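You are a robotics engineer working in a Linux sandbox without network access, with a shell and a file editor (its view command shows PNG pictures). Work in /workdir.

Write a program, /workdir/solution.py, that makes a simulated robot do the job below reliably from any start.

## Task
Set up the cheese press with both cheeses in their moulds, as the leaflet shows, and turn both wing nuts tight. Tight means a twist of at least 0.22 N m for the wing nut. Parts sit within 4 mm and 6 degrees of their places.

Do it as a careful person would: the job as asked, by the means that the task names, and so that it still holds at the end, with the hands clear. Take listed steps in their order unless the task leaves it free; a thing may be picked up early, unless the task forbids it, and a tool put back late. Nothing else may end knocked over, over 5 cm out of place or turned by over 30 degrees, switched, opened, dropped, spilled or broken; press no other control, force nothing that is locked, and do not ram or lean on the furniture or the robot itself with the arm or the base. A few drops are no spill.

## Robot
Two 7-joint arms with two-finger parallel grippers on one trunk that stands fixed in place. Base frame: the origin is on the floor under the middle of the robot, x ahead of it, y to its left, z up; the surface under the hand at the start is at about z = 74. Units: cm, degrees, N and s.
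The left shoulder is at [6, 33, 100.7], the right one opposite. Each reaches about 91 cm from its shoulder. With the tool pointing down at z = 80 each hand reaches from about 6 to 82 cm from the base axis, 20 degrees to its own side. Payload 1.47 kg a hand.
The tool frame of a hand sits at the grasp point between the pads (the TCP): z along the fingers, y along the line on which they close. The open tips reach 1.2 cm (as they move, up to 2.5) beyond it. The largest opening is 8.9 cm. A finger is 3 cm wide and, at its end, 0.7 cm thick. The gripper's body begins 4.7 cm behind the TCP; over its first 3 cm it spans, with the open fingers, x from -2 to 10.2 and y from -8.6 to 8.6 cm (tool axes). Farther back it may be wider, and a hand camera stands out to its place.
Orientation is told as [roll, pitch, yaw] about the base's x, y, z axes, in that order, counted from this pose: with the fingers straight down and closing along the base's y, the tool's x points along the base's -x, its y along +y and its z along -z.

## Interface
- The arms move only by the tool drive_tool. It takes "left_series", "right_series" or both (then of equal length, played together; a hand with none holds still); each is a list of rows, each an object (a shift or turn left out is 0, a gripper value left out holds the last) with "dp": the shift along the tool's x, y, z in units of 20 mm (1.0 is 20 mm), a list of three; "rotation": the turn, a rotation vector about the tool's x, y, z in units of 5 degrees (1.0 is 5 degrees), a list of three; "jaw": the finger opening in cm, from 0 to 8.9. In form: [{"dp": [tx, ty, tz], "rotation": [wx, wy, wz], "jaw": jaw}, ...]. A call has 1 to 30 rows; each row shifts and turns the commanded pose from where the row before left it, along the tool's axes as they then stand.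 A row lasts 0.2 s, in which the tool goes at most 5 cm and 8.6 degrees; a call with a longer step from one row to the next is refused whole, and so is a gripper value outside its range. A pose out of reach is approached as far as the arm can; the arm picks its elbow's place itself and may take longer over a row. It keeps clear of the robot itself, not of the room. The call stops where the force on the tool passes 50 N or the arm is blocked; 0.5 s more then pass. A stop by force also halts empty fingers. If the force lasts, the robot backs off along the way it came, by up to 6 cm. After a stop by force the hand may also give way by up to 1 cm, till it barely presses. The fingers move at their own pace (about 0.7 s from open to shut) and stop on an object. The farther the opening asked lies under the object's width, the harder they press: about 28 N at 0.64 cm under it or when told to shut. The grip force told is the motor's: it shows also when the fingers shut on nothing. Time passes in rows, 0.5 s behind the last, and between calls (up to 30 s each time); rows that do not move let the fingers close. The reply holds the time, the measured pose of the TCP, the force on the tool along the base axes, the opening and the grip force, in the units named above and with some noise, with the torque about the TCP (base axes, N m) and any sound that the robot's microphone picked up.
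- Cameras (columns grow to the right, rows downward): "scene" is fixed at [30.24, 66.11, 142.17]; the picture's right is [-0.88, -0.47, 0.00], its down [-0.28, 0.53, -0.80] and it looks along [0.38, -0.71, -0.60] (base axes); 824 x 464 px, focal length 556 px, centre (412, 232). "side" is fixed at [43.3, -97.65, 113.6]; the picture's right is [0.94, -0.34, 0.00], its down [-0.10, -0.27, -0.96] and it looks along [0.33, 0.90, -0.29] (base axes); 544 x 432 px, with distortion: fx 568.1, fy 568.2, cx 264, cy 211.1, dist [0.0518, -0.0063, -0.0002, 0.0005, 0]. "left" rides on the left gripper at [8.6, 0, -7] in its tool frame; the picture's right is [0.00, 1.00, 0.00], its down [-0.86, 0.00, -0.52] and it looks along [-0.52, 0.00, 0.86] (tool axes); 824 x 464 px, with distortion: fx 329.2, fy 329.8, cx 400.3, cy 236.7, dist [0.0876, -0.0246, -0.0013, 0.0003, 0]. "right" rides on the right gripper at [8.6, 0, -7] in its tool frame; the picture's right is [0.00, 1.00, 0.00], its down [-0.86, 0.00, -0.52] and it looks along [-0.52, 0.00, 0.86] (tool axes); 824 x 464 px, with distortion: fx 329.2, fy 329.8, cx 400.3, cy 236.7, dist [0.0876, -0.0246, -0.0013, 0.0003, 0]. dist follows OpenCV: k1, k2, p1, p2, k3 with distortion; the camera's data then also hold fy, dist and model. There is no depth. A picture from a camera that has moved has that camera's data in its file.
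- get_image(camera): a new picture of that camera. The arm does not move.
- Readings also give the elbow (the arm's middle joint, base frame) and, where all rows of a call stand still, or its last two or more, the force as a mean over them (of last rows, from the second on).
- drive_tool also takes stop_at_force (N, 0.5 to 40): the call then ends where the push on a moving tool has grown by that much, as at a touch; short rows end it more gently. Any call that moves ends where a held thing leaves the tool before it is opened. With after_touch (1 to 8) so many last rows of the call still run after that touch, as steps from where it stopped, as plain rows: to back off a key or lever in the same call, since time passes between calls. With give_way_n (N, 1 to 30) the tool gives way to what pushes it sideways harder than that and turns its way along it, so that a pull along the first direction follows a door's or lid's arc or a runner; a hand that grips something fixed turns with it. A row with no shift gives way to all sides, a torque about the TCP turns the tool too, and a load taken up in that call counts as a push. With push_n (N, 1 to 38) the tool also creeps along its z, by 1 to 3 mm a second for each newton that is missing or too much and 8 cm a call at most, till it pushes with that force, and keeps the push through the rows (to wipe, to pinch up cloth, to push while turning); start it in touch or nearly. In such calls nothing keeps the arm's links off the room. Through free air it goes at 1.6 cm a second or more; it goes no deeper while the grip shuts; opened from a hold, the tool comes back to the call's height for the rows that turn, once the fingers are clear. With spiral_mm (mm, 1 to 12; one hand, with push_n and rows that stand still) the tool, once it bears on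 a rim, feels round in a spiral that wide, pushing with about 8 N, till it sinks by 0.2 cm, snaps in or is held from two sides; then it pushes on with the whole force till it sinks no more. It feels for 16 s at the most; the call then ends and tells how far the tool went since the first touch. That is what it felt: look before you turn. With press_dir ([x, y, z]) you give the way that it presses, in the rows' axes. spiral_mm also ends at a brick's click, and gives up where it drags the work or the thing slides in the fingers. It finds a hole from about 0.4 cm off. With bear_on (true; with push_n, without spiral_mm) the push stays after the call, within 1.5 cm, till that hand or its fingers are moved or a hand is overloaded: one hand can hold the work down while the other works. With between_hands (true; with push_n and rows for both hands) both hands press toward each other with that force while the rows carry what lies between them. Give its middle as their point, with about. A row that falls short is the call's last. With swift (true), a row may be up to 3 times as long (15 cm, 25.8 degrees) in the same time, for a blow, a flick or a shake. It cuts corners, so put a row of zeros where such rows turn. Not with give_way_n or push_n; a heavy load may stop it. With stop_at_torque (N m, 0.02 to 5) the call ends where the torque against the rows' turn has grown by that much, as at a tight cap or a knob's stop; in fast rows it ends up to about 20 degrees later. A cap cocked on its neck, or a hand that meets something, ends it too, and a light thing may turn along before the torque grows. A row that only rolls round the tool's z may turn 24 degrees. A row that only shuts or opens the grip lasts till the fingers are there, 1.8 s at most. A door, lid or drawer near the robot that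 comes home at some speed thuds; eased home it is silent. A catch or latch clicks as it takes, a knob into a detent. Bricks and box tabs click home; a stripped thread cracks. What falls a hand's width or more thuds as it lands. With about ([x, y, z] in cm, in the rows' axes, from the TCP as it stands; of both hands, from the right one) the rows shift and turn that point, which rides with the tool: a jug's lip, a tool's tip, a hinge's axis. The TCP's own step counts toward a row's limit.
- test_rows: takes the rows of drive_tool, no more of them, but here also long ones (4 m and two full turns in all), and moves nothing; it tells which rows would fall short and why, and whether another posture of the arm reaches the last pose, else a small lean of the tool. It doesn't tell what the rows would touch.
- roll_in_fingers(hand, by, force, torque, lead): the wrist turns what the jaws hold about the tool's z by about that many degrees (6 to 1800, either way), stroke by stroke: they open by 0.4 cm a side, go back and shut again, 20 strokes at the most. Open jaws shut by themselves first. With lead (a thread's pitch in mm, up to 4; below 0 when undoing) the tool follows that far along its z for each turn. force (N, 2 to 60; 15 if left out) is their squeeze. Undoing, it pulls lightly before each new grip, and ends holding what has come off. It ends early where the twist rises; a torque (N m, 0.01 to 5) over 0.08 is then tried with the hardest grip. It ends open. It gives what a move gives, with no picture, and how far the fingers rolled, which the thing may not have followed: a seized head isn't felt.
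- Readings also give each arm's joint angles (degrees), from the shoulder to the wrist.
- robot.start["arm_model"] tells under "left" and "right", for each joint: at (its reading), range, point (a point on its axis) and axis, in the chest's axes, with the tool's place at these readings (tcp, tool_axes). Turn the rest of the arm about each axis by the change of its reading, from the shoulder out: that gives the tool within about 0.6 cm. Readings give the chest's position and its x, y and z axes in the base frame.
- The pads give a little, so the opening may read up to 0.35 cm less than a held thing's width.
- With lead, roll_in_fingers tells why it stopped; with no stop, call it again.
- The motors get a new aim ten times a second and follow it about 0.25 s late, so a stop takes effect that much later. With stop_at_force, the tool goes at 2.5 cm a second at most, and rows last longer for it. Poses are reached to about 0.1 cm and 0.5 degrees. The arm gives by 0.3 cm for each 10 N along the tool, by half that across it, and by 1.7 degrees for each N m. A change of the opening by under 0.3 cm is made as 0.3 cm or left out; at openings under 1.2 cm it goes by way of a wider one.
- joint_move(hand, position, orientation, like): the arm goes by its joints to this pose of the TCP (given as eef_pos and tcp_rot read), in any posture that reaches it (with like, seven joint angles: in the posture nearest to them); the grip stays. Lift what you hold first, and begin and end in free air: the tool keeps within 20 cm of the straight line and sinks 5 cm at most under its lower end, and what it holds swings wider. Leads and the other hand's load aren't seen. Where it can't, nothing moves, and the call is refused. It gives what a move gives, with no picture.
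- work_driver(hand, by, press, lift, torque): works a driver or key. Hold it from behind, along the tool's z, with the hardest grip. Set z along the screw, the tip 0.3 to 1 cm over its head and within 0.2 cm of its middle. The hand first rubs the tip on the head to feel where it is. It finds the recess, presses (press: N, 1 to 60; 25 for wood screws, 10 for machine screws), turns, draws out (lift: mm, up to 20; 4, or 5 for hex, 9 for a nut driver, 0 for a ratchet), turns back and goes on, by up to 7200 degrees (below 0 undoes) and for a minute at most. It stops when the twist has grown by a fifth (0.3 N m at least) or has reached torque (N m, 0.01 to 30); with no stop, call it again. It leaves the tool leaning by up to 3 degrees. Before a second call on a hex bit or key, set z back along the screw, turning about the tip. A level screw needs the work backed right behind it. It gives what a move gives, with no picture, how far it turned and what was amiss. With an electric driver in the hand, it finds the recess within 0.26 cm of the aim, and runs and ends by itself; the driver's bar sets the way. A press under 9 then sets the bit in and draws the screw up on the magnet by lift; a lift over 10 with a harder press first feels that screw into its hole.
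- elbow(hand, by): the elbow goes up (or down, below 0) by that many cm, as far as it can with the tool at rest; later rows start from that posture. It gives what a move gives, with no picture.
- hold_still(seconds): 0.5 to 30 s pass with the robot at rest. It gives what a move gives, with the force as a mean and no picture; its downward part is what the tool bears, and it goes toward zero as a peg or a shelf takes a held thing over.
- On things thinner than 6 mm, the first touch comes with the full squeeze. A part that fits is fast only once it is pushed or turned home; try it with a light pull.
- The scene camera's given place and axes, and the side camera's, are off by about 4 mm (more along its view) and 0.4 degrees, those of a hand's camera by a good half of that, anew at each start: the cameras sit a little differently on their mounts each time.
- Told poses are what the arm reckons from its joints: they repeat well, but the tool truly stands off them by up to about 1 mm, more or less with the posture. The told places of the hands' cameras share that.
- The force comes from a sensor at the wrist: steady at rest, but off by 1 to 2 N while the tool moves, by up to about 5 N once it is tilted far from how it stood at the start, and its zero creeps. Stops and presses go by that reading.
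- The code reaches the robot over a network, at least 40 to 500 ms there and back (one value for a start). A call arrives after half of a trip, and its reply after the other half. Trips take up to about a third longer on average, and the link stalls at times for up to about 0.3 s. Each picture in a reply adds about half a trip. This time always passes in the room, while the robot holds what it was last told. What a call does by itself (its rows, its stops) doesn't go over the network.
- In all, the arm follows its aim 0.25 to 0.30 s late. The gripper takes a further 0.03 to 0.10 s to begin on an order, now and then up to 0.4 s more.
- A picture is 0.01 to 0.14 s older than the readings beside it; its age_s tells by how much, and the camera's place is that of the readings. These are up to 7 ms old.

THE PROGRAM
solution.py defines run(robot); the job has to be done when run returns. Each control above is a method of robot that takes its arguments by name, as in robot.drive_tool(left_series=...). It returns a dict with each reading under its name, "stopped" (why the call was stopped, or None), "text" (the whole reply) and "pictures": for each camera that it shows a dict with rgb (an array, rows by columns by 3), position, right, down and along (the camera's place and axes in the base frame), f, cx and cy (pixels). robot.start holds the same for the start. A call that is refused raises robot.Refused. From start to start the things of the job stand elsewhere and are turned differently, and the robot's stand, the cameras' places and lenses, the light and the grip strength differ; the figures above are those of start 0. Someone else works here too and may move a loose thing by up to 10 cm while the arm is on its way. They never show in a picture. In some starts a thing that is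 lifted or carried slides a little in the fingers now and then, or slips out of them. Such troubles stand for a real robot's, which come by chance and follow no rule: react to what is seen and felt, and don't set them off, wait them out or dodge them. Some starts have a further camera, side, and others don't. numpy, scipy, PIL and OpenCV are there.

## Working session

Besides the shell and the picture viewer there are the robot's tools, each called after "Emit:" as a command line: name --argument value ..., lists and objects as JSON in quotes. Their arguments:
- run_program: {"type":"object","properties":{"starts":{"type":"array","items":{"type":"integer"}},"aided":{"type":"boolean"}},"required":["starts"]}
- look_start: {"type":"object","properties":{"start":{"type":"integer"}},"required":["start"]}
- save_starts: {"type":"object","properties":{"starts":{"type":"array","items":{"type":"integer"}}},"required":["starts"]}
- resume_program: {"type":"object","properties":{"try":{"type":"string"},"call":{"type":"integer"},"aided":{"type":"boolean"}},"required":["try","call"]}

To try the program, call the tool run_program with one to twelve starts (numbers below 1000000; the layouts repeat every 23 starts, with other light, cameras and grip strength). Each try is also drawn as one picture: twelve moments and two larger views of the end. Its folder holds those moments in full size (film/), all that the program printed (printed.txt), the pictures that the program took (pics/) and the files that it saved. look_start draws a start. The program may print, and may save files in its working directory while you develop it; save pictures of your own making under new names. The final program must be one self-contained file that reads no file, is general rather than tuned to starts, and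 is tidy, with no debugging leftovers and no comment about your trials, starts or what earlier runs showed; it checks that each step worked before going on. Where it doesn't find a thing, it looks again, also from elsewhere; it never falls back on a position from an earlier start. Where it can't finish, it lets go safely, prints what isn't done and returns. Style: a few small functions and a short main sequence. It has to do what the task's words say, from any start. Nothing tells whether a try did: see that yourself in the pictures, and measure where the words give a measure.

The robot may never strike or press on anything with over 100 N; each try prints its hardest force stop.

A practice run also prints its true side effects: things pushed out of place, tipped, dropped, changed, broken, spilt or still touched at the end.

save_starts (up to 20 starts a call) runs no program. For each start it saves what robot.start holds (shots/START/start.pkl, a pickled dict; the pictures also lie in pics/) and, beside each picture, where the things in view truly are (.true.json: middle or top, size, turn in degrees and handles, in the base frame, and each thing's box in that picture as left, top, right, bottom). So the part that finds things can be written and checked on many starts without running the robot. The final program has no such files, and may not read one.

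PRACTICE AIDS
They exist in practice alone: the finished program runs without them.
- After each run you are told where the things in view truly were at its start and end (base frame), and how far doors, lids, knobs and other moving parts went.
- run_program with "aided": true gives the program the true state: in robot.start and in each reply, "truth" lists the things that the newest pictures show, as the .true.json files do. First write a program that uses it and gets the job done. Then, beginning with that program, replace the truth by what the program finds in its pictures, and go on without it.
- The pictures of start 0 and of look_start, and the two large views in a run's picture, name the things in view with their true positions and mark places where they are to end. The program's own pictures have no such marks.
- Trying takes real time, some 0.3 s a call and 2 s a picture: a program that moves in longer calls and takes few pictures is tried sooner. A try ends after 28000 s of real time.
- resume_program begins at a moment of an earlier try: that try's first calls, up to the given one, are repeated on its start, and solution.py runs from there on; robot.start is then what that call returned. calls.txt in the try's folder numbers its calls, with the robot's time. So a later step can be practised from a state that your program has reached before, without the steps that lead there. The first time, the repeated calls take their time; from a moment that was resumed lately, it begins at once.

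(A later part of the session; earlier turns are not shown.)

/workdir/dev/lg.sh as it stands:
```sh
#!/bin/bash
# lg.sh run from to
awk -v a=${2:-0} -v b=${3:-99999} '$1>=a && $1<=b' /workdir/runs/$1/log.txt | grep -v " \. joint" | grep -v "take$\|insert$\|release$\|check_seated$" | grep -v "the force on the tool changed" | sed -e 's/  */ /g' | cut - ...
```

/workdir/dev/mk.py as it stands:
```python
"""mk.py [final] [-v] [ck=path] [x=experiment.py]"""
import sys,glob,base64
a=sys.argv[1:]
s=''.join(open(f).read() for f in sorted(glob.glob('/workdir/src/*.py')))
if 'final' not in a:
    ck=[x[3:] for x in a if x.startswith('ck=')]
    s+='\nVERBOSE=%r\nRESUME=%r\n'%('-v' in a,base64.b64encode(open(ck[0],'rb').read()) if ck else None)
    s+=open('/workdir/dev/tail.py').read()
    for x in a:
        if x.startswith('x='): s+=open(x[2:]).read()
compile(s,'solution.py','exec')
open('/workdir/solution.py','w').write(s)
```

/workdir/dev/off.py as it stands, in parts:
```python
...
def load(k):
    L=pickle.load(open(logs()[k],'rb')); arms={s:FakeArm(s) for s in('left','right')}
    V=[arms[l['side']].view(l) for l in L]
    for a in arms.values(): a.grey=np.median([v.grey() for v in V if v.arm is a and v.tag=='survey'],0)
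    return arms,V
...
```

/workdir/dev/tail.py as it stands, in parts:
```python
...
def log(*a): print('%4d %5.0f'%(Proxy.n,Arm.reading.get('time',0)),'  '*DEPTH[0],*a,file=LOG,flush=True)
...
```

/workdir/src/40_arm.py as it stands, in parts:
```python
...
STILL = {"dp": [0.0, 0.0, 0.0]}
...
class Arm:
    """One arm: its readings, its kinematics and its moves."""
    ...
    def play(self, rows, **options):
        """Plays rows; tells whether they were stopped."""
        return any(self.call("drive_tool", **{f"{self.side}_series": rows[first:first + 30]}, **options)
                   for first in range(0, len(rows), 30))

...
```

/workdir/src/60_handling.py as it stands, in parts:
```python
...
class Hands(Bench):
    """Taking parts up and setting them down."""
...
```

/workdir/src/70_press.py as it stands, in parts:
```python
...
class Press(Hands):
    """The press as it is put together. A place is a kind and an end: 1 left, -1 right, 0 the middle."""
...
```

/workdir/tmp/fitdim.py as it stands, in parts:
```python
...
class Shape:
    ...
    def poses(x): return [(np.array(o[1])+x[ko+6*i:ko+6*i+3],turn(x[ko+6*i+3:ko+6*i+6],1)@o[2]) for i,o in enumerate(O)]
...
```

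Emit:
run_program --starts '[403,405,406,410,411,412,413,414,415,416]' --aided true

```text
start 403: the program ran to its end; ended at 1162 s after 525 calls; force stops 0; side effects: none; picture: runs/035_start403/film.png
truly, at the start (base frame, cm): press bed middle [64.0, -4.5, 82.4], turned -90.0 degrees; drain board middle [47.1, 5.7, 76.8], turned -174.0 degrees; cheese mould middle [68.4, 14.1, 77.7], turned 1.0 degrees; small round cheese middle [59.0, 16.5, 76.7], turned -90.0 degrees; follower middle [71.3, -25.5, 77.3], turned -70.0 degrees; cheese mould middle [67.5, 34.0, 77.7], turned 137.0 degrees; small round cheese middle [78.3, 26.6, 76.5], turned 168.0 degrees; follower middle [57.6, -22.8, 77.3], turned 71.0 degrees; press bar middle [60.5, -34.5, 75.7], turned 0.0 degrees; wing nut middle [42.5, 19.8, 74.9], turned 12.0 degrees; wing nut middle [40.7, -21.7, 74.9], turned -14.0 degrees; cheese press parts board middle [60.5, -4.5, 74.4], turned -90.0 degrees
truly, at the end (base frame, cm): press bed middle [64.0, -4.5, 82.4], turned -90.0 degrees; drain board middle [64.0, -4.5, 79.5], turned -90.0 degrees; cheese mould middle [64.0, 0.3, 81.4], turned 123.0 degrees; small round cheese middle [64.1, -9.3, 80.4], turned -41.0 degrees; follower middle [64.1, -9.3, 84.6], turned -83.0 degrees; cheese mould middle [64.0, -9.3, 81.4], turned 41.0 degrees; small round cheese middle [64.0, 0.2, 80.4], turned -179.0 degrees; follower middle [64.1, 0.3, 84.6], turned 69.0 degrees; press bar middle [64.1, -4.4, 87.8], turned 90.0 degrees; wing nut middle [64.0, 7.1, 89.8], turned 118.0 degrees; wing nut middle [64.0, -16.1, 89.8], turned 91.0 degrees; sponge middle [53.5, -70.5, 89.6]; coffee bean beaker middle [39.0, -80.0, 92.0], turned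 90.0 degrees
185 trouble carry the bar slipped out of the fingers
calls 525 sim 1161.8 real 1810

start 405: the program ran to its end; ended at 1294 s after 528 calls; force stops 0; side effects: none; picture: runs/035_start405/film.png
truly, at the start (base frame, cm): press bed middle [67.1, -3.4, 82.4], turned -103.0 degrees; drain board middle [43.8, -13.2, 76.8], turned 166.0 degrees; cheese mould middle [69.5, 16.5, 77.7], turned -90.0 degrees; small round cheese middle [59.0, 16.5, 76.7], turned -90.0 degrees; follower middle [69.5, -24.5, 77.3], turned -90.0 degrees; cheese mould middle [77.0, 30.2, 77.7], turned -142.0 degrees; small round cheese middle [61.4, 28.6, 76.7], turned -177.0 degrees; follower middle [58.3, -22.5, 77.3], turned 94.0 degrees; press bar middle [59.3, -42.6, 75.7], turned 103.0 degrees; wing nut middle [51.9, 2.8, 75.8], turned 148.0 degrees; wing nut middle [48.5, -2.8, 75.8], turned -179.0 degrees; cheese press parts board middle [60.5, -4.5, 74.4], turned -90.0 degrees
truly, at the end (base frame, cm): press bed middle [67.1, -3.4, 82.4], turned -103.0 degrees; drain board middle [67.2, -3.3, 79.5], turned 77.0 degrees; cheese mould middle [66.2, -8.0, 81.4], turned -156.0 degrees; small round cheese middle [68.4, 1.4, 80.4], turned -59.0 degrees; follower middle [66.3, -8.0, 84.6], turned -114.0 degrees; cheese mould middle [68.3, 1.4, 81.4], turned -95.0 degrees; small round cheese middle [66.3, -8.0, 80.4], turned 129.0 degrees; follower middle [68.4, 1.4, 84.6], turned 127.0 degrees; press bar middle [67.1, -3.4, 87.8], turned -103.0 degrees; wing nut middle [69.7, 7.9, 89.8], turned 132.0 degrees; wing nut middle [64.5, -14.7, 89.8], turned -89.0 degrees; sponge middle [53.5, -70.5, 89.6]; coffee bean beaker middle [39.0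, -80.0, 92.0], turned 90.0 degrees
75 trouble insert the cheese does not go into its place
225 trouble carry the bar slipped out of the fingers
calls 528 sim 1294.2 real 1948

start 406: the program ran to its end; ended at 1435 s after 589 calls; force stops 0; side effects: none; picture: runs/035_start406/film.png
truly, at the start (base frame, cm): press bed middle [69.0, -9.5, 82.4], turned -90.0 degrees; drain board middle [53.5, -13.2, 76.8], turned 97.0 degrees; cheese mould middle [74.5, 11.5, 77.7], turned -90.0 degrees; small round cheese middle [64.0, 11.5, 76.7], turned -90.0 degrees; follower middle [73.8, -28.3, 77.3], turned -49.0 degrees; cheese mould middle [81.8, 20.5, 77.7], turned 94.0 degrees; small round cheese middle [65.5, 19.2, 76.7], turned 80.0 degrees; follower middle [65.0, -29.5, 77.3], turned -90.0 degrees; press bar middle [69.1, -38.3, 75.7], turned 0.0 degrees; wing nut middle [47.9, 10.4, 75.0], turned 82.0 degrees; wing nut middle [44.8, -20.7, 74.9], turned -9.0 degrees; cheese press parts board middle [65.5, -9.5, 74.4], turned -90.0 degrees
truly, at the end (base frame, cm): press bed middle [69.0, -9.5, 82.4], turned -90.0 degrees; drain board middle [69.1, -9.5, 79.5], turned 90.0 degrees; cheese mould middle [69.1, -14.2, 81.4], turned -149.0 degrees; small round cheese middle [69.2, -4.7, 80.4], turned -88.0 degrees; follower middle [69.1, -14.2, 84.6], turned -79.0 degrees; cheese mould middle [69.2, -4.7, 81.4], turned 125.0 degrees; small round cheese middle [69.2, -14.2, 80.4], turned 127.0 degrees; follower middle [69.2, -4.7, 84.6], turned -53.0 degrees; press bar middle [69.1, -9.5, 87.8], turned 90.0 degrees; wing nut middle [69.0, 2.1, 89.8], turned -51.0 degrees; wing nut middle [69.0, -21.1, 89.8], turned -87.0 degrees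; sponge middle [58.5, -75.5, 89.6]
59 trouble take the cheese slipped out of the fingers
200 trouble carry the bar slipped out of the fingers
228 trouble insert the bar slipped out of the fingers
292 trouble carry the wing nut slipped out of the fingers
336 trouble carry the wing nut slipped out of the fingers
calls 589 sim 1435.1 real 2016

start 410: the program ran to its end; ended at 1084 s after 479 calls; force stops 0; side effects: none; picture: runs/035_start410/film.png
truly, at the start (base frame, cm): press bed middle [67.9, 5.3, 82.4], turned -91.0 degrees; drain board middle [54.4, 5.4, 76.8], turned -91.0 degrees; cheese mould middle [76.7, 24.0, 77.7], turned 109.0 degrees; small round cheese middle [63.1, 26.3, 76.7], turned -91.0 degrees; follower middle [73.1, -14.8, 77.3], turned -91.0 degrees; cheese mould middle [72.0, 44.2, 77.7], turned 39.0 degrees; small round cheese middle [71.1, 34.5, 76.7], turned -146.0 degrees; follower middle [63.6, -14.7, 77.3], turned -91.0 degrees; press bar middle [64.7, -27.8, 75.7], turned 0.0 degrees; wing nut middle [55.2, 35.3, 75.8], turned -177.0 degrees; wing nut middle [45.6, -5.6, 74.9], turned -57.0 degrees; cheese press parts board middle [64.4, 5.3, 74.4], turned -91.0 degrees
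truly, at the end (base frame, cm): press bed middle [67.9, 5.3, 82.4], turned -91.0 degrees; drain board middle [67.9, 5.3, 79.5], turned -91.0 degrees; cheese mould middle [67.9, 10.0, 81.4], turned 161.0 degrees; small round cheese middle [67.9, 0.4, 80.4], turned -61.0 degrees; follower middle [68.0, 0.4, 84.6], turned -107.0 degrees; cheese mould middle [67.9, 0.4, 81.4], turned -41.0 degrees; small round cheese middle [67.9, 10.0, 80.4], turned -162.0 degrees; follower middle [67.8, 9.9, 84.6], turned -78.0 degrees; press bar middle [67.9, 5.3, 87.8], turned 89.0 degrees; wing nut middle [68.0, 16.9, 89.8], turned 146.0 degrees; wing nut middle [67.7, -6.3, 89.8], turned -85.0 degrees; coffee bean beaker middle [44.0, -70.0, 92.0], turned 90.0 degrees; sponge middle [58.5, -60.5, 89.6]
calls 479 sim 1084.1 real 1681

start 411: the program ran to its end; ended at 1142 s after 533 calls; force stops 0; side effects: none; picture: runs/035_start411/film.png
truly, at the start (base frame, cm): press bed middle [64.2, 11.4, 82.4], turned -92.0 degrees; drain board middle [50.5, 10.5, 76.8], turned -90.0 degrees; cheese mould middle [73.6, 30.7, 77.7], turned -1.0 degrees; small round cheese middle [59.0, 31.5, 76.7], turned -90.0 degrees; follower middle [69.4, -7.2, 77.3], turned -15.0 degrees; cheese mould middle [74.6, 41.9, 77.7], turned -25.0 degrees; small round cheese middle [58.0, 43.5, 76.7], turned 11.0 degrees; follower middle [60.0, -9.5, 77.3], turned -90.0 degrees; press bar middle [63.6, -27.3, 75.7], turned 13.0 degrees; wing nut middle [53.9, -3.0, 75.8], turned 105.0 degrees; wing nut middle [45.1, -10.5, 75.8], turned 5.0 degrees; cheese press parts board middle [60.5, 10.5, 74.4], turned -90.0 degrees
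truly, at the end (base frame, cm): press bed middle [64.2, 11.4, 82.4], turned -93.0 degrees; drain board middle [64.2, 11.4, 79.5], turned -93.0 degrees; cheese mould middle [64.0, 6.6, 81.4], turned -64.0 degrees; small round cheese middle [64.0, 6.6, 80.4], turned -63.0 degrees; follower middle [64.1, 6.6, 84.6], turned -47.0 degrees; cheese mould middle [64.4, 16.2, 81.4], turned 20.0 degrees; small round cheese middle [64.5, 16.1, 80.4], turned 22.0 degrees; follower middle [64.5, 16.2, 84.6], turned -77.0 degrees; press bar middle [64.3, 11.4, 87.8], turned 87.0 degrees; wing nut middle [64.7, 23.0, 89.8], turned 136.0 degrees; wing nut middle [63.7, -0.2, 89.8], turned -87.0 degrees; coffee bean beaker middle [39.0, -65.0, 92.0], turned 90.0 degrees; sponge middle [53.5, -55.5, 89.6]
211 trouble take the fingers did not close on the wing nut as they should
316 trouble carry the wing nut slipped out of the fingers
calls 533 sim 1141.6 real 1742

start 412: the program ran to its end; ended at 1277 s after 534 calls; force stops 0; side effects: none; picture: runs/035_start412/film.png
truly, at the start (base frame, cm): press bed middle [62.1, -4.6, 82.4], turned 79.0 degrees; drain board middle [40.9, -13.7, 76.6], turned -2.0 degrees; cheese mould middle [71.0, 17.1, 77.7], turned -151.0 degrees; small round cheese middle [59.0, 16.5, 76.7], turned -90.0 degrees; follower middle [68.0, -24.1, 77.3], turned -69.0 degrees; cheese mould middle [72.6, 27.8, 77.7], turned 48.0 degrees; small round cheese middle [61.4, 32.5, 76.7], turned 13.0 degrees; follower middle [60.0, -24.5, 77.3], turned -90.0 degrees; press bar middle [65.5, -35.4, 75.7], turned -17.0 degrees; wing nut middle [39.6, 12.5, 74.9], turned -86.0 degrees; wing nut middle [47.0, -29.3, 75.8], turned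 9.0 degrees; cheese press parts board middle [60.5, -4.5, 74.4], turned -90.0 degrees
truly, at the end (base frame, cm): press bed middle [62.1, -4.6, 82.4], turned 79.0 degrees; drain board middle [62.2, -4.6, 79.5], turned -101.0 degrees; cheese mould middle [63.1, 0.1, 81.4], turned -86.0 degrees; small round cheese middle [63.1, 0.1, 80.4], turned -113.0 degrees; follower middle [61.2, -9.2, 84.6], turned -105.0 degrees; cheese mould middle [61.2, -9.3, 81.4], turned -27.0 degrees; small round cheese middle [61.3, -9.3, 80.4], turned 46.0 degrees; follower middle [63.2, 0.2, 84.6], turned -68.0 degrees; press bar middle [62.1, -4.6, 87.8], turned 79.0 degrees; wing nut middle [64.3, 6.8, 89.8], turned -113.0 degrees; wing nut middle [60.0, -16.0, 89.8], turned -57.0 degrees; sponge middle [53.5, -70.5, 89.6]; coffee bean beaker middle [39.0, -80.0, 92.0], turned 90.0 degrees
39 trouble carry the drain board slipped out of the fingers
58 trouble carry the drain board slipped out of the fingers
91 trouble take the cheese is not where it was
286 trouble carry the wing nut slipped out of the fingers
305 trouble carry the wing nut slipped out of the fingers
calls 534 sim 1276.9 real 1957

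start 413: the program ran to its end; ended at 1240 s after 484 calls; force stops 0; side effects: none; picture: runs/035_start413/film.png
truly, at the start (base frame, cm): press bed middle [64.0, -4.5, 82.4], turned -90.0 degrees; drain board middle [47.6, -9.6, 76.8], turned -1.0 degrees; cheese mould middle [69.5, 16.5, 77.7], turned -90.0 degrees; small round cheese middle [57.9, 13.9, 76.7], turned 61.0 degrees; follower middle [69.5, -24.5, 77.3], turned -90.0 degrees; cheese mould middle [67.9, 29.8, 77.7], turned 72.0 degrees; small round cheese middle [57.8, 31.3, 76.7], turned -45.0 degrees; follower middle [58.9, -24.1, 77.3], turned -87.0 degrees; press bar middle [63.7, -42.7, 75.7], turned 108.0 degrees; wing nut middle [48.3, 10.0, 75.8], turned 92.0 degrees; wing nut middle [41.0, -19.9, 74.9], turned 67.0 degrees; cheese press parts board middle [60.5, -4.5, 74.4], turned -90.0 degrees
truly, at the end (base frame, cm): press bed middle [64.0, -4.5, 82.4], turned -90.0 degrees; drain board middle [64.0, -4.5, 79.5], turned -90.0 degrees; cheese mould middle [64.0, 0.2, 81.4], turned -9.0 degrees; small round cheese middle [64.1, 0.1, 80.4], turned 119.0 degrees; follower middle [64.2, -9.4, 84.6], turned -104.0 degrees; cheese mould middle [64.1, -9.4, 81.4], turned -18.0 degrees; small round cheese middle [64.0, -9.4, 80.4], turned -15.0 degrees; follower middle [64.0, 0.3, 84.6], turned -45.0 degrees; press bar middle [64.1, -4.6, 87.8], turned -90.0 degrees; wing nut middle [64.0, 7.1, 89.8], turned -39.0 degrees; wing nut middle [64.0, -16.1, 89.8], turned -84.0 degrees; sponge middle [53.5, -70.5, 89.6]; coffee bean beaker middle [39.0, -80.0, 92.0], turned 90.0 degrees
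290 trouble take the wing nut lies otherwise than it seemed
calls 484 sim 1239.6 real 1786

start 414: the program ran to its end; ended at 1348 s after 549 calls; force stops 0; side effects: none; picture: runs/035_start414/film.png
truly, at the start (base frame, cm): press bed middle [67.9, -11.1, 82.4], turned 87.0 degrees; drain board middle [50.1, -3.7, 76.8], turned -9.0 degrees; cheese mould middle [73.0, 11.3, 77.7], turned 93.0 degrees; small round cheese middle [64.0, 11.5, 76.7], turned -90.0 degrees; follower middle [74.5, -29.5, 77.3], turned -90.0 degrees; cheese mould middle [81.7, 26.1, 77.7], turned -3.0 degrees; small round cheese middle [63.1, 28.0, 76.7], turned -120.0 degrees; follower middle [63.8, -30.8, 77.3], turned -68.0 degrees; press bar middle [77.5, -41.0, 75.7], turned -17.0 degrees; wing nut middle [46.5, 6.9, 74.9], turned -31.0 degrees; wing nut middle [53.2, -24.6, 75.8], turned 83.0 degrees; cheese press parts board middle [65.5, -9.5, 74.4], turned -90.0 degrees
truly, at the end (base frame, cm): press bed middle [67.9, -11.0, 82.4], turned 87.0 degrees; drain board middle [67.9, -11.1, 79.5], turned -93.0 degrees; cheese mould middle [67.7, -15.9, 81.4], turned 43.0 degrees; small round cheese middle [68.2, -6.3, 80.4], turned -97.0 degrees; follower middle [67.7, -15.9, 84.6], turned -121.0 degrees; cheese mould middle [68.2, -6.3, 81.4], turned 14.0 degrees; small round cheese middle [67.8, -15.9, 80.4], turned -98.0 degrees; follower middle [68.1, -6.4, 84.6], turned -38.0 degrees; press bar middle [67.8, -11.1, 87.8], turned 87.0 degrees; wing nut middle [68.4, 0.5, 89.8], turned -120.0 degrees; wing nut middle [67.3, -22.6, 89.8], turned -167.0 degrees; sponge middle [58.5, -75.5, 89.6]
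60 trouble carry the cheese slipped out of the fingers
233 trouble carry the wing nut slipped out of the fingers
259 trouble carry the wing nut slipped out of the fingers
calls 549 sim 1348.1 real 1916

start 415: the program ran to its end; ended at 1364 s after 525 calls; force stops 0; side effects: none; picture: runs/035_start415/film.png
truly, at the start (base frame, cm): press bed middle [64.0, 0.5, 82.4], turned -90.0 degrees; drain board middle [44.7, -0.9, 76.8], turned 111.0 degrees; cheese mould middle [67.7, 22.2, 77.7], turned 50.0 degrees; small round cheese middle [59.0, 21.5, 76.7], turned -90.0 degrees; follower middle [72.5, -18.5, 77.3], turned 73.0 degrees; cheese mould middle [71.6, 36.5, 77.7], turned 169.0 degrees; small round cheese middle [59.0, 38.2, 76.7], turned -76.0 degrees; follower middle [60.0, -19.5, 77.3], turned -90.0 degrees; press bar middle [66.0, -34.9, 75.7], turned 154.0 degrees; wing nut middle [51.0, 33.5, 75.8], turned -142.0 degrees; wing nut middle [42.3, -16.1, 75.0], turned -72.0 degrees; cheese press parts board middle [60.5, 0.5, 74.4], turned -90.0 degrees
truly, at the end (base frame, cm): press bed middle [64.0, 0.5, 82.4], turned -90.0 degrees; drain board middle [64.0, 0.6, 79.5], turned 90.0 degrees; cheese mould middle [64.1, -4.2, 81.4], turned -27.0 degrees; small round cheese middle [64.1, 5.4, 80.4], turned -103.0 degrees; follower middle [64.2, -4.2, 84.6], turned 57.0 degrees; cheese mould middle [64.1, 5.4, 81.4], turned -110.0 degrees; small round cheese middle [64.1, -4.2, 80.4], turned -109.0 degrees; follower middle [64.1, 5.4, 84.6], turned -75.0 degrees; press bar middle [64.1, 0.6, 87.8], turned -90.0 degrees; wing nut middle [64.0, 12.1, 89.8], turned 143.0 degrees; wing nut middle [64.0, -11.1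, 89.8], turned -56.0 degrees; sponge middle [53.5, -65.5, 89.6]; coffee bean beaker middle [39.0, -75.0, 92.0], turned 90.0 degrees
33 trouble take the drain board lies otherwise than it seemed
127 trouble take the fingers did not close on the mould as they should
calls 525 sim 1363.6 real 1898

start 416: the program ran to its end; ended at 1102 s after 489 calls; force stops 0; side effects: none; picture: runs/035_start416/film.png
truly, at the start (base frame, cm): press bed middle [68.2, -3.8, 82.4], turned -90.0 degrees; drain board middle [49.5, -6.8, 76.8], turned -78.0 degrees; cheese mould middle [73.7, 17.2, 77.7], turned -90.0 degrees; small round cheese middle [63.2, 17.2, 76.7], turned -90.0 degrees; follower middle [77.0, -21.7, 77.3], turned 97.0 degrees; cheese mould middle [72.7, 33.5, 77.7], turned -141.0 degrees; small round cheese middle [75.7, 24.6, 76.7], turned 94.0 degrees; follower middle [64.1, -23.8, 77.3], turned -90.0 degrees; press bar middle [75.6, -34.9, 75.7], turned -154.0 degrees; wing nut middle [55.6, 12.3, 75.8], turned 72.0 degrees; wing nut middle [54.0, -20.0, 75.8], turned 77.0 degrees
truly, at the end (base frame, cm): press bed middle [68.2, -3.8, 82.4], turned -90.0 degrees; drain board middle [68.3, -3.8, 79.5], turned -90.0 degrees; cheese mould middle [68.4, 1.1, 81.4], turned -32.0 degrees; small round cheese middle [68.3, -8.5, 80.4], turned -104.0 degrees; follower middle [68.4, -8.6, 84.6], turned 67.0 degrees; cheese mould middle [68.3, -8.6, 81.4], turned 141.0 degrees; small round cheese middle [68.4, 1.1, 80.4], turned 154.0 degrees; follower middle [68.4, 1.1, 84.6], turned -62.0 degrees; press bar middle [68.3, -3.8, 87.8], turned -90.0 degrees; wing nut middle [68.2, 7.8, 89.8], turned 119.0 degrees; wing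 nut middle [68.2, -15.4, 89.8], turned -83.0 degrees; sponge middle [58.5, -70.5, 89.6]; coffee bean beaker middle [44.0, -80.0, 92.0], turned 90.0 degrees
calls 489 sim 1101.6 real 1708
```

```bash
cd /workdir; cp -r src tmp/bak/src_035; grep -H "no low way\|carry fell\|REFUSED" runs/035*/log.txt | sed -e 's/  */ /g' | cut -c10-120; echo; bash dev/lg.sh 035_start405 56 90 | head -24; echo; bash dev/lg.sh 035_start415 120 136|head -8; echo;  bash dev/lg.sh 035_start411 200 222|head -12; sed -i "s#runs/0\[23\]\*#runs/'+__import__('sys').argv[1]+'*#" tmp/q1.py; python3 tmp/q1.py 035
```

```text
start405/log.txt: 98 296 no low way
start405/log.txt: 98 296 carry fell short [ 48.36 -13.32 82.68] [61.68 -7.07 85.06]

 62 179 refit cheese [62.47 -7.23 81.22] y21.6 t0.0 s0.55 err [-0.13 -0.03 0.62] yaw 0.0 tilt 0
 62 179 refit drain board [66.96 -3.32 77.6 ] y77.3 t0.0 s0.79 err [-0.14 -0.02 0. ] yaw 0.3 tilt 0
 65 186 feel left 1.11 cheese [65.92 -8. 79.21] y21.0 t0.1 s0.55 err [-0.18 -0. 0.61] yaw 0.0 tilt 0
 66 186 . drive l {'push_n': 8, 'spiral_mm': 4} [65.15, -7.77, 82.97] gap 4.72 27.8 F [1.6, 0.3, 6.5] T [0.12, 0.0, 0.01] time: 203.3
 69 207 refit cheese [62.3 -7.13 81.2 ] y18.0 t0.0 s0.55 err [-0.2 -0.03 0.6 ] yaw 0.0 tilt 1
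 69 207 refit drain board [67. -3.36 77.6 ] y77.3 t0.0 s0.77 err [-0.1 0.04 0. ] yaw 0.3 tilt 0
 72 213 feel left 1.12 cheese [66.02 -8.07 79.22] y17.5 t0.0 s0.55 err [-0.18 0.03 0.62] yaw 0.0 tilt 0
 73 213 . drive l {'push_n': 8, 'spiral_mm': 4} [65.15, -7.91, 82.99] gap 4.72 27.9 F [-0.8, -1.2, 7.0] T [0.15, -0.04, 0.03] time: 230.8
 75 234 TROUBLE in insert the cheese does not go into its place
 75 234 recover
 75 234 set_down
 79 248 feel left 0.63 None
 81 251 search bed
 89 266 refit bed [67.12 -3.38 74.9 ] y77.2 t0.0 s0.65 err [0.02 0.02 0.05] yaw 0.2 tilt 0
 89 266 candidate bed [67.26 -3.4 74.9 ] y78.1 t0.0 s0.42 err [ 0.16 -0. 0.05] yaw 1.1 tilt 0
 89 266 candidate bed [67.26 -3.4 74.9 ] y78.1 t0.0 s0.42 err [ 0.16 -0. 0.05] yaw 1.1 tilt 0
 89 266 == cheese -1
 89 266 plan ('right', array([ 48.48, -12.49, 74.9 ]), (25, 45, 270))

 122 340 refit mould [71.63 36.53 74.9 ] y-0.6 t0.0 s0.93 err [0.03 0.03 0. ] yaw 0.0 tilt 0
 127 352 TROUBLE in take the fingers did not close on the mould as they should
 127 352 recover
 127 352 search mould
 134 365 refit mould [71.63 36.53 74.9 ] y-1.1 t0.0 s0.00 err [10.03 -0.97 0. ] yaw 0.0 tilt 0
 134 365 candidate mould [61.64 37.52 74.9 ] y-6.0 t0.0 s0.92 err [0.04 0.02 0. ] yaw 0.0 tilt 0
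 134 365 == mould 1
 134 365 plan ('left', array([61.64, 37.52, 74.9 ]), (25, 345, 330))

 204 472 refit wing nut [45.31 -9.22 75.84] y4.7 t91.8 s0.91 err [0. 0.09 0. ] yaw -0.3 tilt 90
 207 478 feel left 0.54 None
 211 483 TROUBLE in take the fingers did not close on the wing nut as they should
 211 483 recover
 211 483 search wing nut
 219 498 refit wing nut [44.97 -8.66 75.84] y13.0 t91.8 s0.08 err [-0.67 -4.73 0.1 ] yaw 16.0 tilt 120
 219 498 candidate wing nut [45.81 -6.23 76.38] y176.9 t119.6 s0.80 err [-0.04 -0.09 0.08] yaw -0.1 tilt 120
 219 498 == wing nut -1
 219 498 plan None
 219 498 inspect
mould 
cheese N4:1/0 N5:1/0
follower 
bar N7:1/0 N9:1/0 N9:4/0 N17:1/10
drain board N5:1/5 N8:1/0
wing nut N4:8/166 N4:6/90 N5:0/0 N6:1/90 N7:2/0 N11:2/0 N13:2/0
```

```bash
cd /workdir; cat > tmp/x_drop3.py <<'EOF'

# ---- practice only: let parts fall at random moments, to see how the recovery copes
import random
RNG=random.Random(); DROP={'at':None}
_take=Hands.take; _follow=Arm.follow
def _drop(arm):
    DROP['at']=None; log('FORCED DROP',arm.load.kind,arm.load.at)
    load,arm.load=arm.load,None
    arm.play([{"jaw":min(arm.gap+2.5,8.9)},STILL]); arm.load=load; arm.play([{"jaw":0.0}])
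def take(s,arm,part,tool_for):
    log('take'); DROP['at']=None; _take(s,arm,part,tool_for)
    key=id(part); n=DROP.setdefault(key,0)
    if n<{'wing nut':2}.get(part.kind,1) and RNG.random()<{'wing nut':.55,'bar':.7,'drain board':.6,'mould':.3}.get(part.kind,.35):
        DROP[key]+=1; DROP['at']=RNG.randrange(1,40 if part.kind in('bar','wing nut') else 30)
def follow(s,poses,**k):
    if s.load and DROP['at'] is not None and not k:
        if DROP['at']<len(poses):
            _follow(s,poses[:DROP['at']+1]); _drop(s)
        else: DROP['at']-=len(poses)-1
    return _follow(s,poses,**k)
Press.take=take; Arm.follow=follow
Press.tighten=lambda s:print('built')
_persist=persist
persist=lambda step,recover,attempts=10:_persist(step,recover,attempts)
_print=print
def print(*a,**k):
    if not (len(a)>1 and ('heard' in str(a[1]) or 'slipped' in str(a[-1]))): _print(*a,**k)
EOF
python3 dev/mk.py x=tmp/x_drop3.py
```

```text
(no output)
```

Emit:
run_program --starts '[417,418,419,420,421,422,423,424,425,426]' --aided true

```text
start 417: the program ran to its end; ended at 1243 s after 491 calls; force stops 0; side effects: none; picture: runs/036_start417/film.png
truly, at the start (base frame, cm): press bed middle [62.2, -10.4, 82.4], turned -92.0 degrees; drain board middle [45.4, -3.7, 76.8], turned -155.0 degrees; cheese mould middle [69.8, 10.6, 77.7], turned 77.0 degrees; small round cheese middle [61.5, 8.0, 76.7], turned 90.0 degrees; follower middle [69.3, -30.3, 77.3], turned -71.0 degrees; cheese mould middle [78.2, 22.3, 77.4], turned 149.0 degrees; small round cheese middle [61.0, 19.9, 76.7], turned 76.0 degrees; follower middle [57.5, -30.3, 77.3], turned -92.0 degrees; press bar middle [63.5, -46.9, 75.7], turned -32.0 degrees; wing nut middle [52.7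, 13.7, 75.8], turned -122.0 degrees; wing nut middle [49.8, -31.5, 75.8], turned 102.0 degrees; cheese press parts board middle [58.7, -10.3, 74.4], turned -92.0 degrees
truly, at the end (base frame, cm): press bed middle [62.2, -10.4, 82.4], turned -92.0 degrees; drain board middle [62.1, -10.5, 79.5], turned 89.0 degrees; cheese mould middle [62.1, -15.3, 81.4], turned 15.0 degrees; small round cheese middle [62.2, -5.8, 80.4], turned 132.0 degrees; follower middle [62.1, -15.3, 84.6], turned -88.0 degrees; cheese mould middle [62.2, -5.7, 81.4], turned -154.0 degrees; small round cheese middle [62.1, -15.3, 80.4], turned 64.0 degrees; follower middle [62.3, -5.7, 84.6], turned -50.0 degrees; press bar middle [62.2, -10.4, 87.8], turned 88.0 degrees; wing nut middle [62.5, 1.2, 90.5], turned -2.0 degrees; wing nut middle [61.8, -22.0, 90.5], turned 165.0 degrees; sponge middle [53.5, -75.5, 89.6]
built
calls 491 sim 1242.9 real 1975

start 418: the program ran to its end; ended at 912 s after 355 calls; force stops 0; side effects: none; picture: runs/036_start418/film.png
truly, at the start (base frame, cm): press bed middle [62.7, -9.8, 82.4], turned -89.0 degrees; drain board middle [45.0, -5.5, 76.8], turned 17.0 degrees; cheese mould middle [67.2, 10.0, 77.7], turned -56.0 degrees; small round cheese middle [58.4, 10.8, 76.7], turned -73.0 degrees; follower middle [70.1, -29.8, 77.3], turned -35.0 degrees; cheese mould middle [75.1, 21.4, 77.7], turned -95.0 degrees; small round cheese middle [66.8, 28.2, 76.7], turned 14.0 degrees; follower middle [59.1, -29.9, 77.3], turned -89.0 degrees; press bar middle [59.0, -49.0, 75.7], turned 134.0 degrees; wing nut middle [46.4, 17.4, 75.8], turned -147.0 degrees; wing nut middle [40.7, -33.2, 74.9], turned -148.0 degrees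; cheese press parts board middle [59.2, -9.8, 74.4], turned -89.0 degrees
truly, at the end (base frame, cm): press bed middle [62.7, -9.8, 82.4], turned -89.0 degrees; drain board middle [62.8, -9.8, 79.5], turned -89.0 degrees; cheese mould middle [62.9, -14.6, 81.4], turned -97.0 degrees; small round cheese middle [62.9, -14.6, 80.4], turned -25.0 degrees; follower middle [62.9, -14.6, 84.6], turned -50.0 degrees; cheese mould middle [62.8, -5.0, 81.4], turned -36.0 degrees; small round cheese middle [62.8, -5.0, 80.4], turned 0.0 degrees; follower middle [62.8, -5.0, 84.6], turned -71.0 degrees; press bar middle [62.8, -9.9, 87.8], turned -89.0 degrees; wing nut middle [62.5, 1.8, 90.5], turned 122.0 degrees; wing nut middle [63.0, -21.4, 90.5], turned 166.0 degrees; sponge middle [53.5, -75.5, 89.6]
built
calls 355 sim 912.0 real 1508

start 419: the program ran to its end; ended at 1973 s after 837 calls; force stops 0; side effects: none; picture: runs/036_start419/film.png
truly, at the start (base frame, cm): press bed middle [69.0, 0.5, 82.4], turned -90.0 degrees; drain board middle [48.1, 19.3, 76.8], turned 9.0 degrees; cheese mould middle [72.9, 20.5, 77.7], turned 52.0 degrees; small round cheese middle [63.6, 19.8, 76.7], turned -19.0 degrees; follower middle [75.1, -18.1, 77.3], turned 46.0 degrees; cheese mould middle [80.8, 29.6, 77.7], turned -19.0 degrees; small round cheese middle [64.0, 31.0, 76.7], turned -90.0 degrees; follower middle [65.0, -19.5, 77.3], turned -90.0 degrees; press bar middle [69.9, -38.2, 75.7], turned -81.0 degrees; wing nut middle [58.6, 38.3, 75.8], turned 18.0 degrees; wing nut middle [55.3, -23.1, 75.8], turned -45.0 degrees; cheese press parts board middle [65.5, 0.5, 74.4], turned -90.0 degrees
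truly, at the end (base frame, cm): press bed middle [69.0, 0.5, 82.4], turned -90.0 degrees; drain board middle [69.0, 0.6, 79.5], turned 90.0 degrees; cheese mould middle [68.2, -2.3, 83.2], turned -15.0 degrees; small round cheese middle [69.1, 5.4, 80.4], turned 26.0 degrees; follower middle [75.1, -18.1, 77.3], turned 46.0 degrees; cheese mould middle [53.4, 0.5, 77.7], turned -130.0 degrees; small round cheese middle [68.9, -4.7, 80.4], turned -59.0 degrees; follower middle [65.0, -19.5, 77.3], turned -90.0 degrees; press bar middle [69.9, -38.2, 75.7], turned -81.0 degrees; wing nut middle [58.8, 38.4, 75.8], turned 18.0 degrees; wing nut middle [55.4, -23.3, 75.8], turned -45.0 degrees; sponge middle [58.5, -65.5, 89.6]; coffee bean beaker middle [44.0, -75.0, 92.0], turned 90.0 degrees
92 trouble fit_part the mould is not where it was
117 trouble search stopped in row 4 (left hand): the held thing left the tool; the commanded pose is now the measured one
174 trouble inspect the mould is not where it was
257 trouble fit_part the mould lies otherwise than it seemed
493 trouble fit_part there is no way to take the mould to its place
555 trouble fit_part the mould lies otherwise than it seemed
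613 trouble fit_part the mould lies otherwise than it seemed
835 trouble fit_part there is no way to take the mould to its place
Stopped because there is no way to take the mould to its place. Not done: the right mould, the left mould, the left follower, the right follower, the bar, the right wing nut, the left wing nut, tightening the wing nuts.
calls 837 sim 1973.2 real 2645

start 420: the program ran to its end; ended at 1242 s after 477 calls; force stops 0; side effects: none; picture: runs/036_start420/film.png
truly, at the start (base frame, cm): press bed middle [69.0, 5.5, 82.4], turned -90.0 degrees; drain board middle [50.7, -2.8, 76.8], turned 167.0 degrees; cheese mould middle [74.5, 26.5, 77.7], turned -90.0 degrees; small round cheese middle [64.0, 26.5, 76.7], turned -90.0 degrees; follower middle [74.5, -14.5, 77.3], turned -90.0 degrees; cheese mould middle [83.9, 33.8, 77.4], turned -36.0 degrees; small round cheese middle [73.2, 39.3, 76.7], turned 158.0 degrees; follower middle [63.2, -15.6, 77.3], turned 126.0 degrees; press bar middle [69.5, -26.7, 75.7], turned -8.0 degrees; wing nut middle [52.1, 15.9, 75.8], turned -59.0 degrees; wing nut middle [49.1, -14.6, 75.8], turned -24.0 degrees; cheese press parts board middle [65.5, 5.5, 74.4], turned -90.0 degrees
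truly, at the end (base frame, cm): press bed middle [69.0, 5.5, 82.4], turned -90.0 degrees; drain board middle [69.1, 5.5, 79.5], turned 90.0 degrees; cheese mould middle [69.2, 0.7, 81.4], turned -152.0 degrees; small round cheese middle [69.2, 0.8, 80.4], turned -57.0 degrees; follower middle [69.2, 0.8, 84.6], turned -73.0 degrees; cheese mould middle [69.1, 10.3, 81.4], turned 67.0 degrees; small round cheese middle [69.1, 10.2, 80.4], turned 164.0 degrees; follower middle [69.1, 10.2, 84.6], turned 142.0 degrees; press bar middle [69.0, 5.5, 87.8], turned 90.0 degrees; wing nut middle [69.0, 17.1, 90.5], turned -26.0 degrees; wing nut middle [69.0, -6.1, 90.5], turned -14.0 degrees; coffee bean beaker middle [44.0, -70.0, 92.0], turned 90.0 degrees; sponge middle [58.5, -60.5, 89.6]
54 trouble fit_part the cheese is not where it was
built
calls 477 sim 1241.9 real 2057

start 421: the program ran to its end; ended at 1337 s after 579 calls; force stops 0; side effects: none; picture: runs/036_start421/film.png
truly, at the start (base frame, cm): press bed middle [64.0, 0.5, 82.4], turned -90.0 degrees; drain board middle [45.3, 0.4, 76.8], turned 37.0 degrees; cheese mould middle [69.5, 21.5, 77.7], turned -90.0 degrees; small round cheese middle [59.8, 18.8, 76.7], turned 29.0 degrees; follower middle [69.5, -19.5, 77.3], turned -90.0 degrees; cheese mould middle [76.5, 34.0, 77.7], turned 71.0 degrees; small round cheese middle [61.5, 33.1, 76.7], turned -128.0 degrees; follower middle [60.0, -19.5, 77.3], turned -90.0 degrees; press bar middle [61.9, -28.3, 75.7], turned 9.0 degrees; wing nut middle [52.6, 25.5, 75.8], turned -164.0 degrees; wing nut middle [40.4, -12.9, 74.9], turned -179.0 degrees; cheese press parts board middle [60.5, 0.5, 74.4], turned -90.0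 degrees
truly, at the end (base frame, cm): press bed middle [64.0, 0.5, 82.4], turned -90.0 degrees; drain board middle [64.0, 0.6, 79.5], turned -90.0 degrees; cheese mould middle [64.1, -4.3, 81.4], turned -155.0 degrees; small round cheese middle [64.2, 5.4, 80.4], turned 1.0 degrees; follower middle [64.2, -4.3, 84.6], turned -93.0 degrees; cheese mould middle [64.1, 5.4, 81.4], turned 128.0 degrees; small round cheese middle [64.1, -4.2, 80.4], turned -156.0 degrees; follower middle [64.1, 5.4, 84.6], turned -71.0 degrees; press bar middle [63.9, 0.4, 87.8], turned 90.0 degrees; wing nut middle [64.0, 12.1, 90.5], turned 151.0 degrees; wing nut middle [64.0, -11.1, 90.5], turned 165.0 degrees; sponge middle [53.5, -65.5, 89.6]; coffee bean beaker middle [39.0, -75.0, 92.0], turned 90.0 degrees
276 trouble inspect the follower is not where it was
313 trouble fit_part the follower lies otherwise than it seemed
built
calls 579 sim 1337.3 real 2217

start 422: the program ran to its end; ended at 1228 s after 489 calls; force stops 0; side effects: none; picture: runs/036_start422/film.png
truly, at the start (base frame, cm): press bed middle [63.1, 4.0, 82.4], turned -91.0 degrees; drain board middle [45.6, 5.3, 76.8], turned -2.0 degrees; cheese mould middle [73.0, 25.2, 77.7], turned 2.0 degrees; small round cheese middle [57.8, 23.9, 76.7], turned 89.0 degrees; follower middle [68.4, -16.1, 77.3], turned -91.0 degrees; cheese mould middle [69.2, 40.3, 77.7], turned 98.0 degrees; small round cheese middle [60.0, 40.6, 76.7], turned -144.0 degrees; follower middle [60.9, -16.5, 77.3], turned -87.0 degrees; press bar middle [59.8, -33.6, 75.7], turned 150.0 degrees; wing nut middle [53.7, 40.4, 75.8], turned -117.0 degrees; wing nut middle [54.6, -13.4, 75.8], turned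 -3.0 degrees; cheese press parts board middle [59.6, 4.1, 74.4], turned -91.0 degrees
truly, at the end (base frame, cm): 
316 trouble fit_part the follower is not where it was
336 trouble fit_part the follower is not where it was
356 trouble fit_part the follower is not where it was
381 trouble fit_part the fingers did not close on the follower as they should
406 trouble fit_part the fingers did not close on the follower as they should
Stopped because the follower is not where it was. Not done: the right follower, the bar, the right wing nut, the left wing nut, tightening the wing nuts.
calls 489 sim 1227.8 real 1774

start 423: the program ran to its end; ended at 1545 s after 761 calls; force stops 0; side effects: none; picture: runs/036_start423/film.png
truly, at the start (base frame, cm): press bed middle [63.6, -8.9, 82.4], turned -89.0 degrees; drain board middle [46.4, -10.2, 76.8], turned 72.0 degrees; cheese mould middle [65.9, 9.5, 77.7], turned -172.0 degrees; small round cheese middle [58.3, 12.0, 76.7], turned -89.0 degrees; follower middle [69.3, -28.9, 77.3], turned -89.0 degrees; cheese mould middle [74.6, 22.1, 77.7], turned 178.0 degrees; small round cheese middle [57.6, 27.6, 76.7], turned 98.0 degrees; follower middle [59.8, -29.0, 77.3], turned -89.0 degrees; press bar middle [61.7, -43.1, 75.7], turned 173.0 degrees; wing nut middle [40.3, 14.9, 74.9], turned 179.0 degrees; wing nut middle [45.3, -24.2, 75.8], turned -112.0 degrees; cheese press parts board middle [60.1, -9.0, 74.4], turned -89.0 degrees
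truly, at the end (base frame, cm): press bed middle [63.6, -8.9, 82.4], turned -89.0 degrees; drain board middle [63.6, -8.9, 79.5], turned 91.0 degrees; cheese mould middle [63.8, -13.8, 81.4], turned 180.0 degrees; small round cheese middle [63.6, -4.1, 80.4], turned -170.0 degrees; follower middle [69.3, -28.9, 77.3], turned -89.0 degrees; cheese mould middle [63.6, -4.1, 81.4], turned -133.0 degrees; small round cheese middle [63.8, -13.8, 80.4], turned 81.0 degrees; follower middle [65.0, -2.8, 85.4], turned -61.0 degrees; press bar middle [61.7, -43.1, 75.7], turned 173.0 degrees; wing nut middle [40.3, 14.9, 74.9], turned 179.0 degrees; wing nut middle [45.4, -23.9, 75.8], turned -112.0 degrees; sponge middle [53.5, -75.5, 89.6]
280 trouble search the follower can't be found
340 trouble search the follower can't be found
400 trouble search the follower can't be found
Stopped because the follower can't be found. Not done: the left follower, the right follower, the bar, the right wing nut, the left wing nut, tightening the wing nuts.
calls 761 sim 1544.7 real 2537

start 424: the program ran to its end; ended at 1349 s after 565 calls; force stops 0; side effects: none; picture: runs/036_start424/film.png
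truly, at the start (base frame, cm): press bed middle [63.1, -0.1, 82.4], turned -90.0 degrees; drain board middle [47.8, 27.3, 76.8], turned -79.0 degrees; cheese mould middle [68.5, 20.9, 77.7], turned -90.0 degrees; small round cheese middle [58.0, 20.8, 76.7], turned -90.0 degrees; follower middle [71.1, -18.6, 77.3], turned -62.0 degrees; cheese mould middle [74.0, 38.3, 77.7], turned -68.0 degrees; small round cheese middle [65.8, 35.1, 76.7], turned 178.0 degrees; follower middle [59.2, -20.1, 77.3], turned -90.0 degrees; press bar middle [64.3, -34.5, 75.7], turned -163.0 degrees; wing nut middle [41.3, -9.7, 74.9], turned 135.0 degrees; wing nut middle [42.8, -22.0, 75.8], turned -31.0 degrees
truly, at the end (base frame, cm): press bed middle [63.1, -0.1, 82.4], turned -90.0 degrees; drain board middle [63.1, -0.2, 79.5], turned -90.0 degrees; cheese mould middle [63.2, -5.0, 81.4], turned -136.0 degrees; small round cheese middle [63.1, -4.9, 80.4], turned 147.0 degrees; follower middle [63.1, -5.1, 84.6], turned 23.0 degrees; cheese mould middle [63.2, 4.7, 81.4], turned -5.0 degrees; small round cheese middle [63.2, 4.6, 80.4], turned 148.0 degrees; follower middle [63.1, 4.7, 84.6], turned -15.0 degrees; press bar middle [63.1, -0.1, 87.8], turned -90.0 degrees; wing nut middle [63.0, 11.5, 90.5], turned 121.0 degrees; wing nut middle [63.1, -11.7, 90.5], turned -18.0 degrees; sponge middle [53.5, -65.5, 89.6]; coffee bean beaker middle [39.0, -75.0, 92.0], turned 90.0 degrees
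32 trouble fit_part the drain board is not where it was
350 trouble fit_part the follower is not where it was
built
calls 565 sim 1348.7 real 2096

start 425: the program ran to its end; ended at 788 s after 335 calls; force stops 0; side effects: none; picture: runs/036_start425/film.png
truly, at the start (base frame, cm): press bed middle [61.1, -3.6, 82.4], turned -84.0 degrees; drain board middle [44.3, -6.5, 76.8], turned 120.0 degrees; cheese mould middle [72.7, 16.0, 77.7], turned 136.0 degrees; small round cheese middle [59.0, 16.5, 76.7], turned -90.0 degrees; follower middle [69.5, -24.5, 77.3], turned -90.0 degrees; cheese mould middle [75.5, 26.5, 77.7], turned -49.0 degrees; small round cheese middle [61.0, 32.3, 76.7], turned -54.0 degrees; follower middle [61.6, -25.4, 77.3], turned -160.0 degrees; press bar middle [67.1, -37.6, 75.7], turned 165.0 degrees; wing nut middle [45.6, 9.2, 75.8], turned -119.0 degrees; wing nut middle [46.3, -22.8, 75.8], turned -104.0 degrees; cheese press parts board middle [60.5, -4.5, 74.4], turned -90.0 degrees
truly, at the end (base frame, cm): press bed middle [61.1, -3.6, 82.4], turned -84.0 degrees; drain board middle [61.2, -3.5, 79.5], turned 96.0 degrees; cheese mould middle [61.8, -8.3, 81.4], turned 82.0 degrees; small round cheese middle [60.8, 1.3, 80.4], turned -37.0 degrees; follower middle [61.8, -8.3, 84.6], turned -82.0 degrees; cheese mould middle [60.7, 1.2, 81.4], turned 17.0 degrees; small round cheese middle [61.8, -8.3, 80.4], turned -20.0 degrees; follower middle [60.8, 1.3, 84.6], turned -137.0 degrees; press bar middle [61.1, -3.6, 87.8], turned -83.0 degrees; wing nut middle [59.8, 8.0, 90.5], turned 126.0 degrees; wing nut middle [62.4, -15.1, 90.5], turned 172.0 degrees; sponge middle [53.5,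 -70.5, 89.6]; coffee bean beaker middle [39.0, -80.0, 92.0], turned 90.0 degrees
158 trouble fit_part the follower is not where it was
built
calls 335 sim 788.3 real 1415

start 426: the program ran to its end; ended at 1188 s after 501 calls; force stops 0; side effects: none; picture: runs/036_start426/film.png
truly, at the start (base frame, cm): press bed middle [64.0, -4.5, 82.4], turned -90.0 degrees; drain board middle [47.1, 5.7, 76.8], turned -174.0 degrees; cheese mould middle [68.4, 14.1, 77.7], turned 1.0 degrees; small round cheese middle [59.0, 16.5, 76.7], turned -90.0 degrees; follower middle [71.3, -25.5, 77.3], turned -70.0 degrees; cheese mould middle [67.5, 34.0, 77.7], turned 137.0 degrees; small round cheese middle [78.3, 26.6, 76.5], turned 168.0 degrees; follower middle [57.6, -22.8, 77.3], turned 71.0 degrees; press bar middle [60.5, -34.5, 75.7], turned 0.0 degrees; wing nut middle [42.5, 19.8, 74.9], turned 12.0 degrees; wing nut middle [40.7, -21.7, 74.9], turned -14.0 degrees
truly, at the end (base frame, cm): press bed middle [64.0, -4.5, 82.4], turned -90.0 degrees; drain board middle [64.1, -4.5, 79.5], turned -90.0 degrees; cheese mould middle [64.2, -9.3, 81.4], turned 145.0 degrees; small round cheese middle [64.1, -9.3, 80.4], turned -45.0 degrees; follower middle [64.3, -9.3, 84.6], turned -72.0 degrees; cheese mould middle [64.1, 0.3, 81.4], turned -76.0 degrees; small round cheese middle [64.1, 0.3, 80.4], turned -64.0 degrees; follower middle [64.1, 0.2, 84.6], turned 70.0 degrees; press bar middle [64.0, -4.5, 88.3], turned 90.0 degrees; wing nut middle [42.5, 19.8, 74.9], turned 12.0 degrees; wing nut middle [61.2, -17.2, 78.8], turned 47.0 degrees; sponge middle [53.5, -70.5, 89.6]; coffee bean beaker middle [39.0, -80.0, 92.0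], turned 90.0 degrees
351 trouble fit_part the wing nut lies otherwise than it seemed
362 trouble fit_part the fingers did not close on the wing nut as they should
373 trouble fit_part stopped in row 3 (right hand): the force on the tool changed by as much as was asked; the commanded pose now lies on the row's line, as far along as the tool got
396 trouble fit_part stopped in row 4 (right hand): the force on the tool changed by as much as was asked; the commanded pose now lies on the row's line, as far along as the tool got
419 trouble fit_part stopped in row 3 (right hand): the force on the tool changed by as much as was asked; the commanded pose now lies on the row's line, as far along as the tool got
448 trouble fit_part the fingers did not close on the wing nut as they should
465 trouble fit_part the fingers did not close on the wing nut as they should
476 trouble fit_part stopped in row 3 (right hand): the force on the tool changed by as much as was asked; the commanded pose now lies on the row's line, as far along as the tool got
Stopped because stopped in row 3 (right hand): the force on the tool changed by as much as was asked; the commanded pose now lies on the row's line, as far along as the tool got. Not done: the right wing nut, the left wing nut, tightening the wing nuts.
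calls 501 sim 1187.6 real 1881
```

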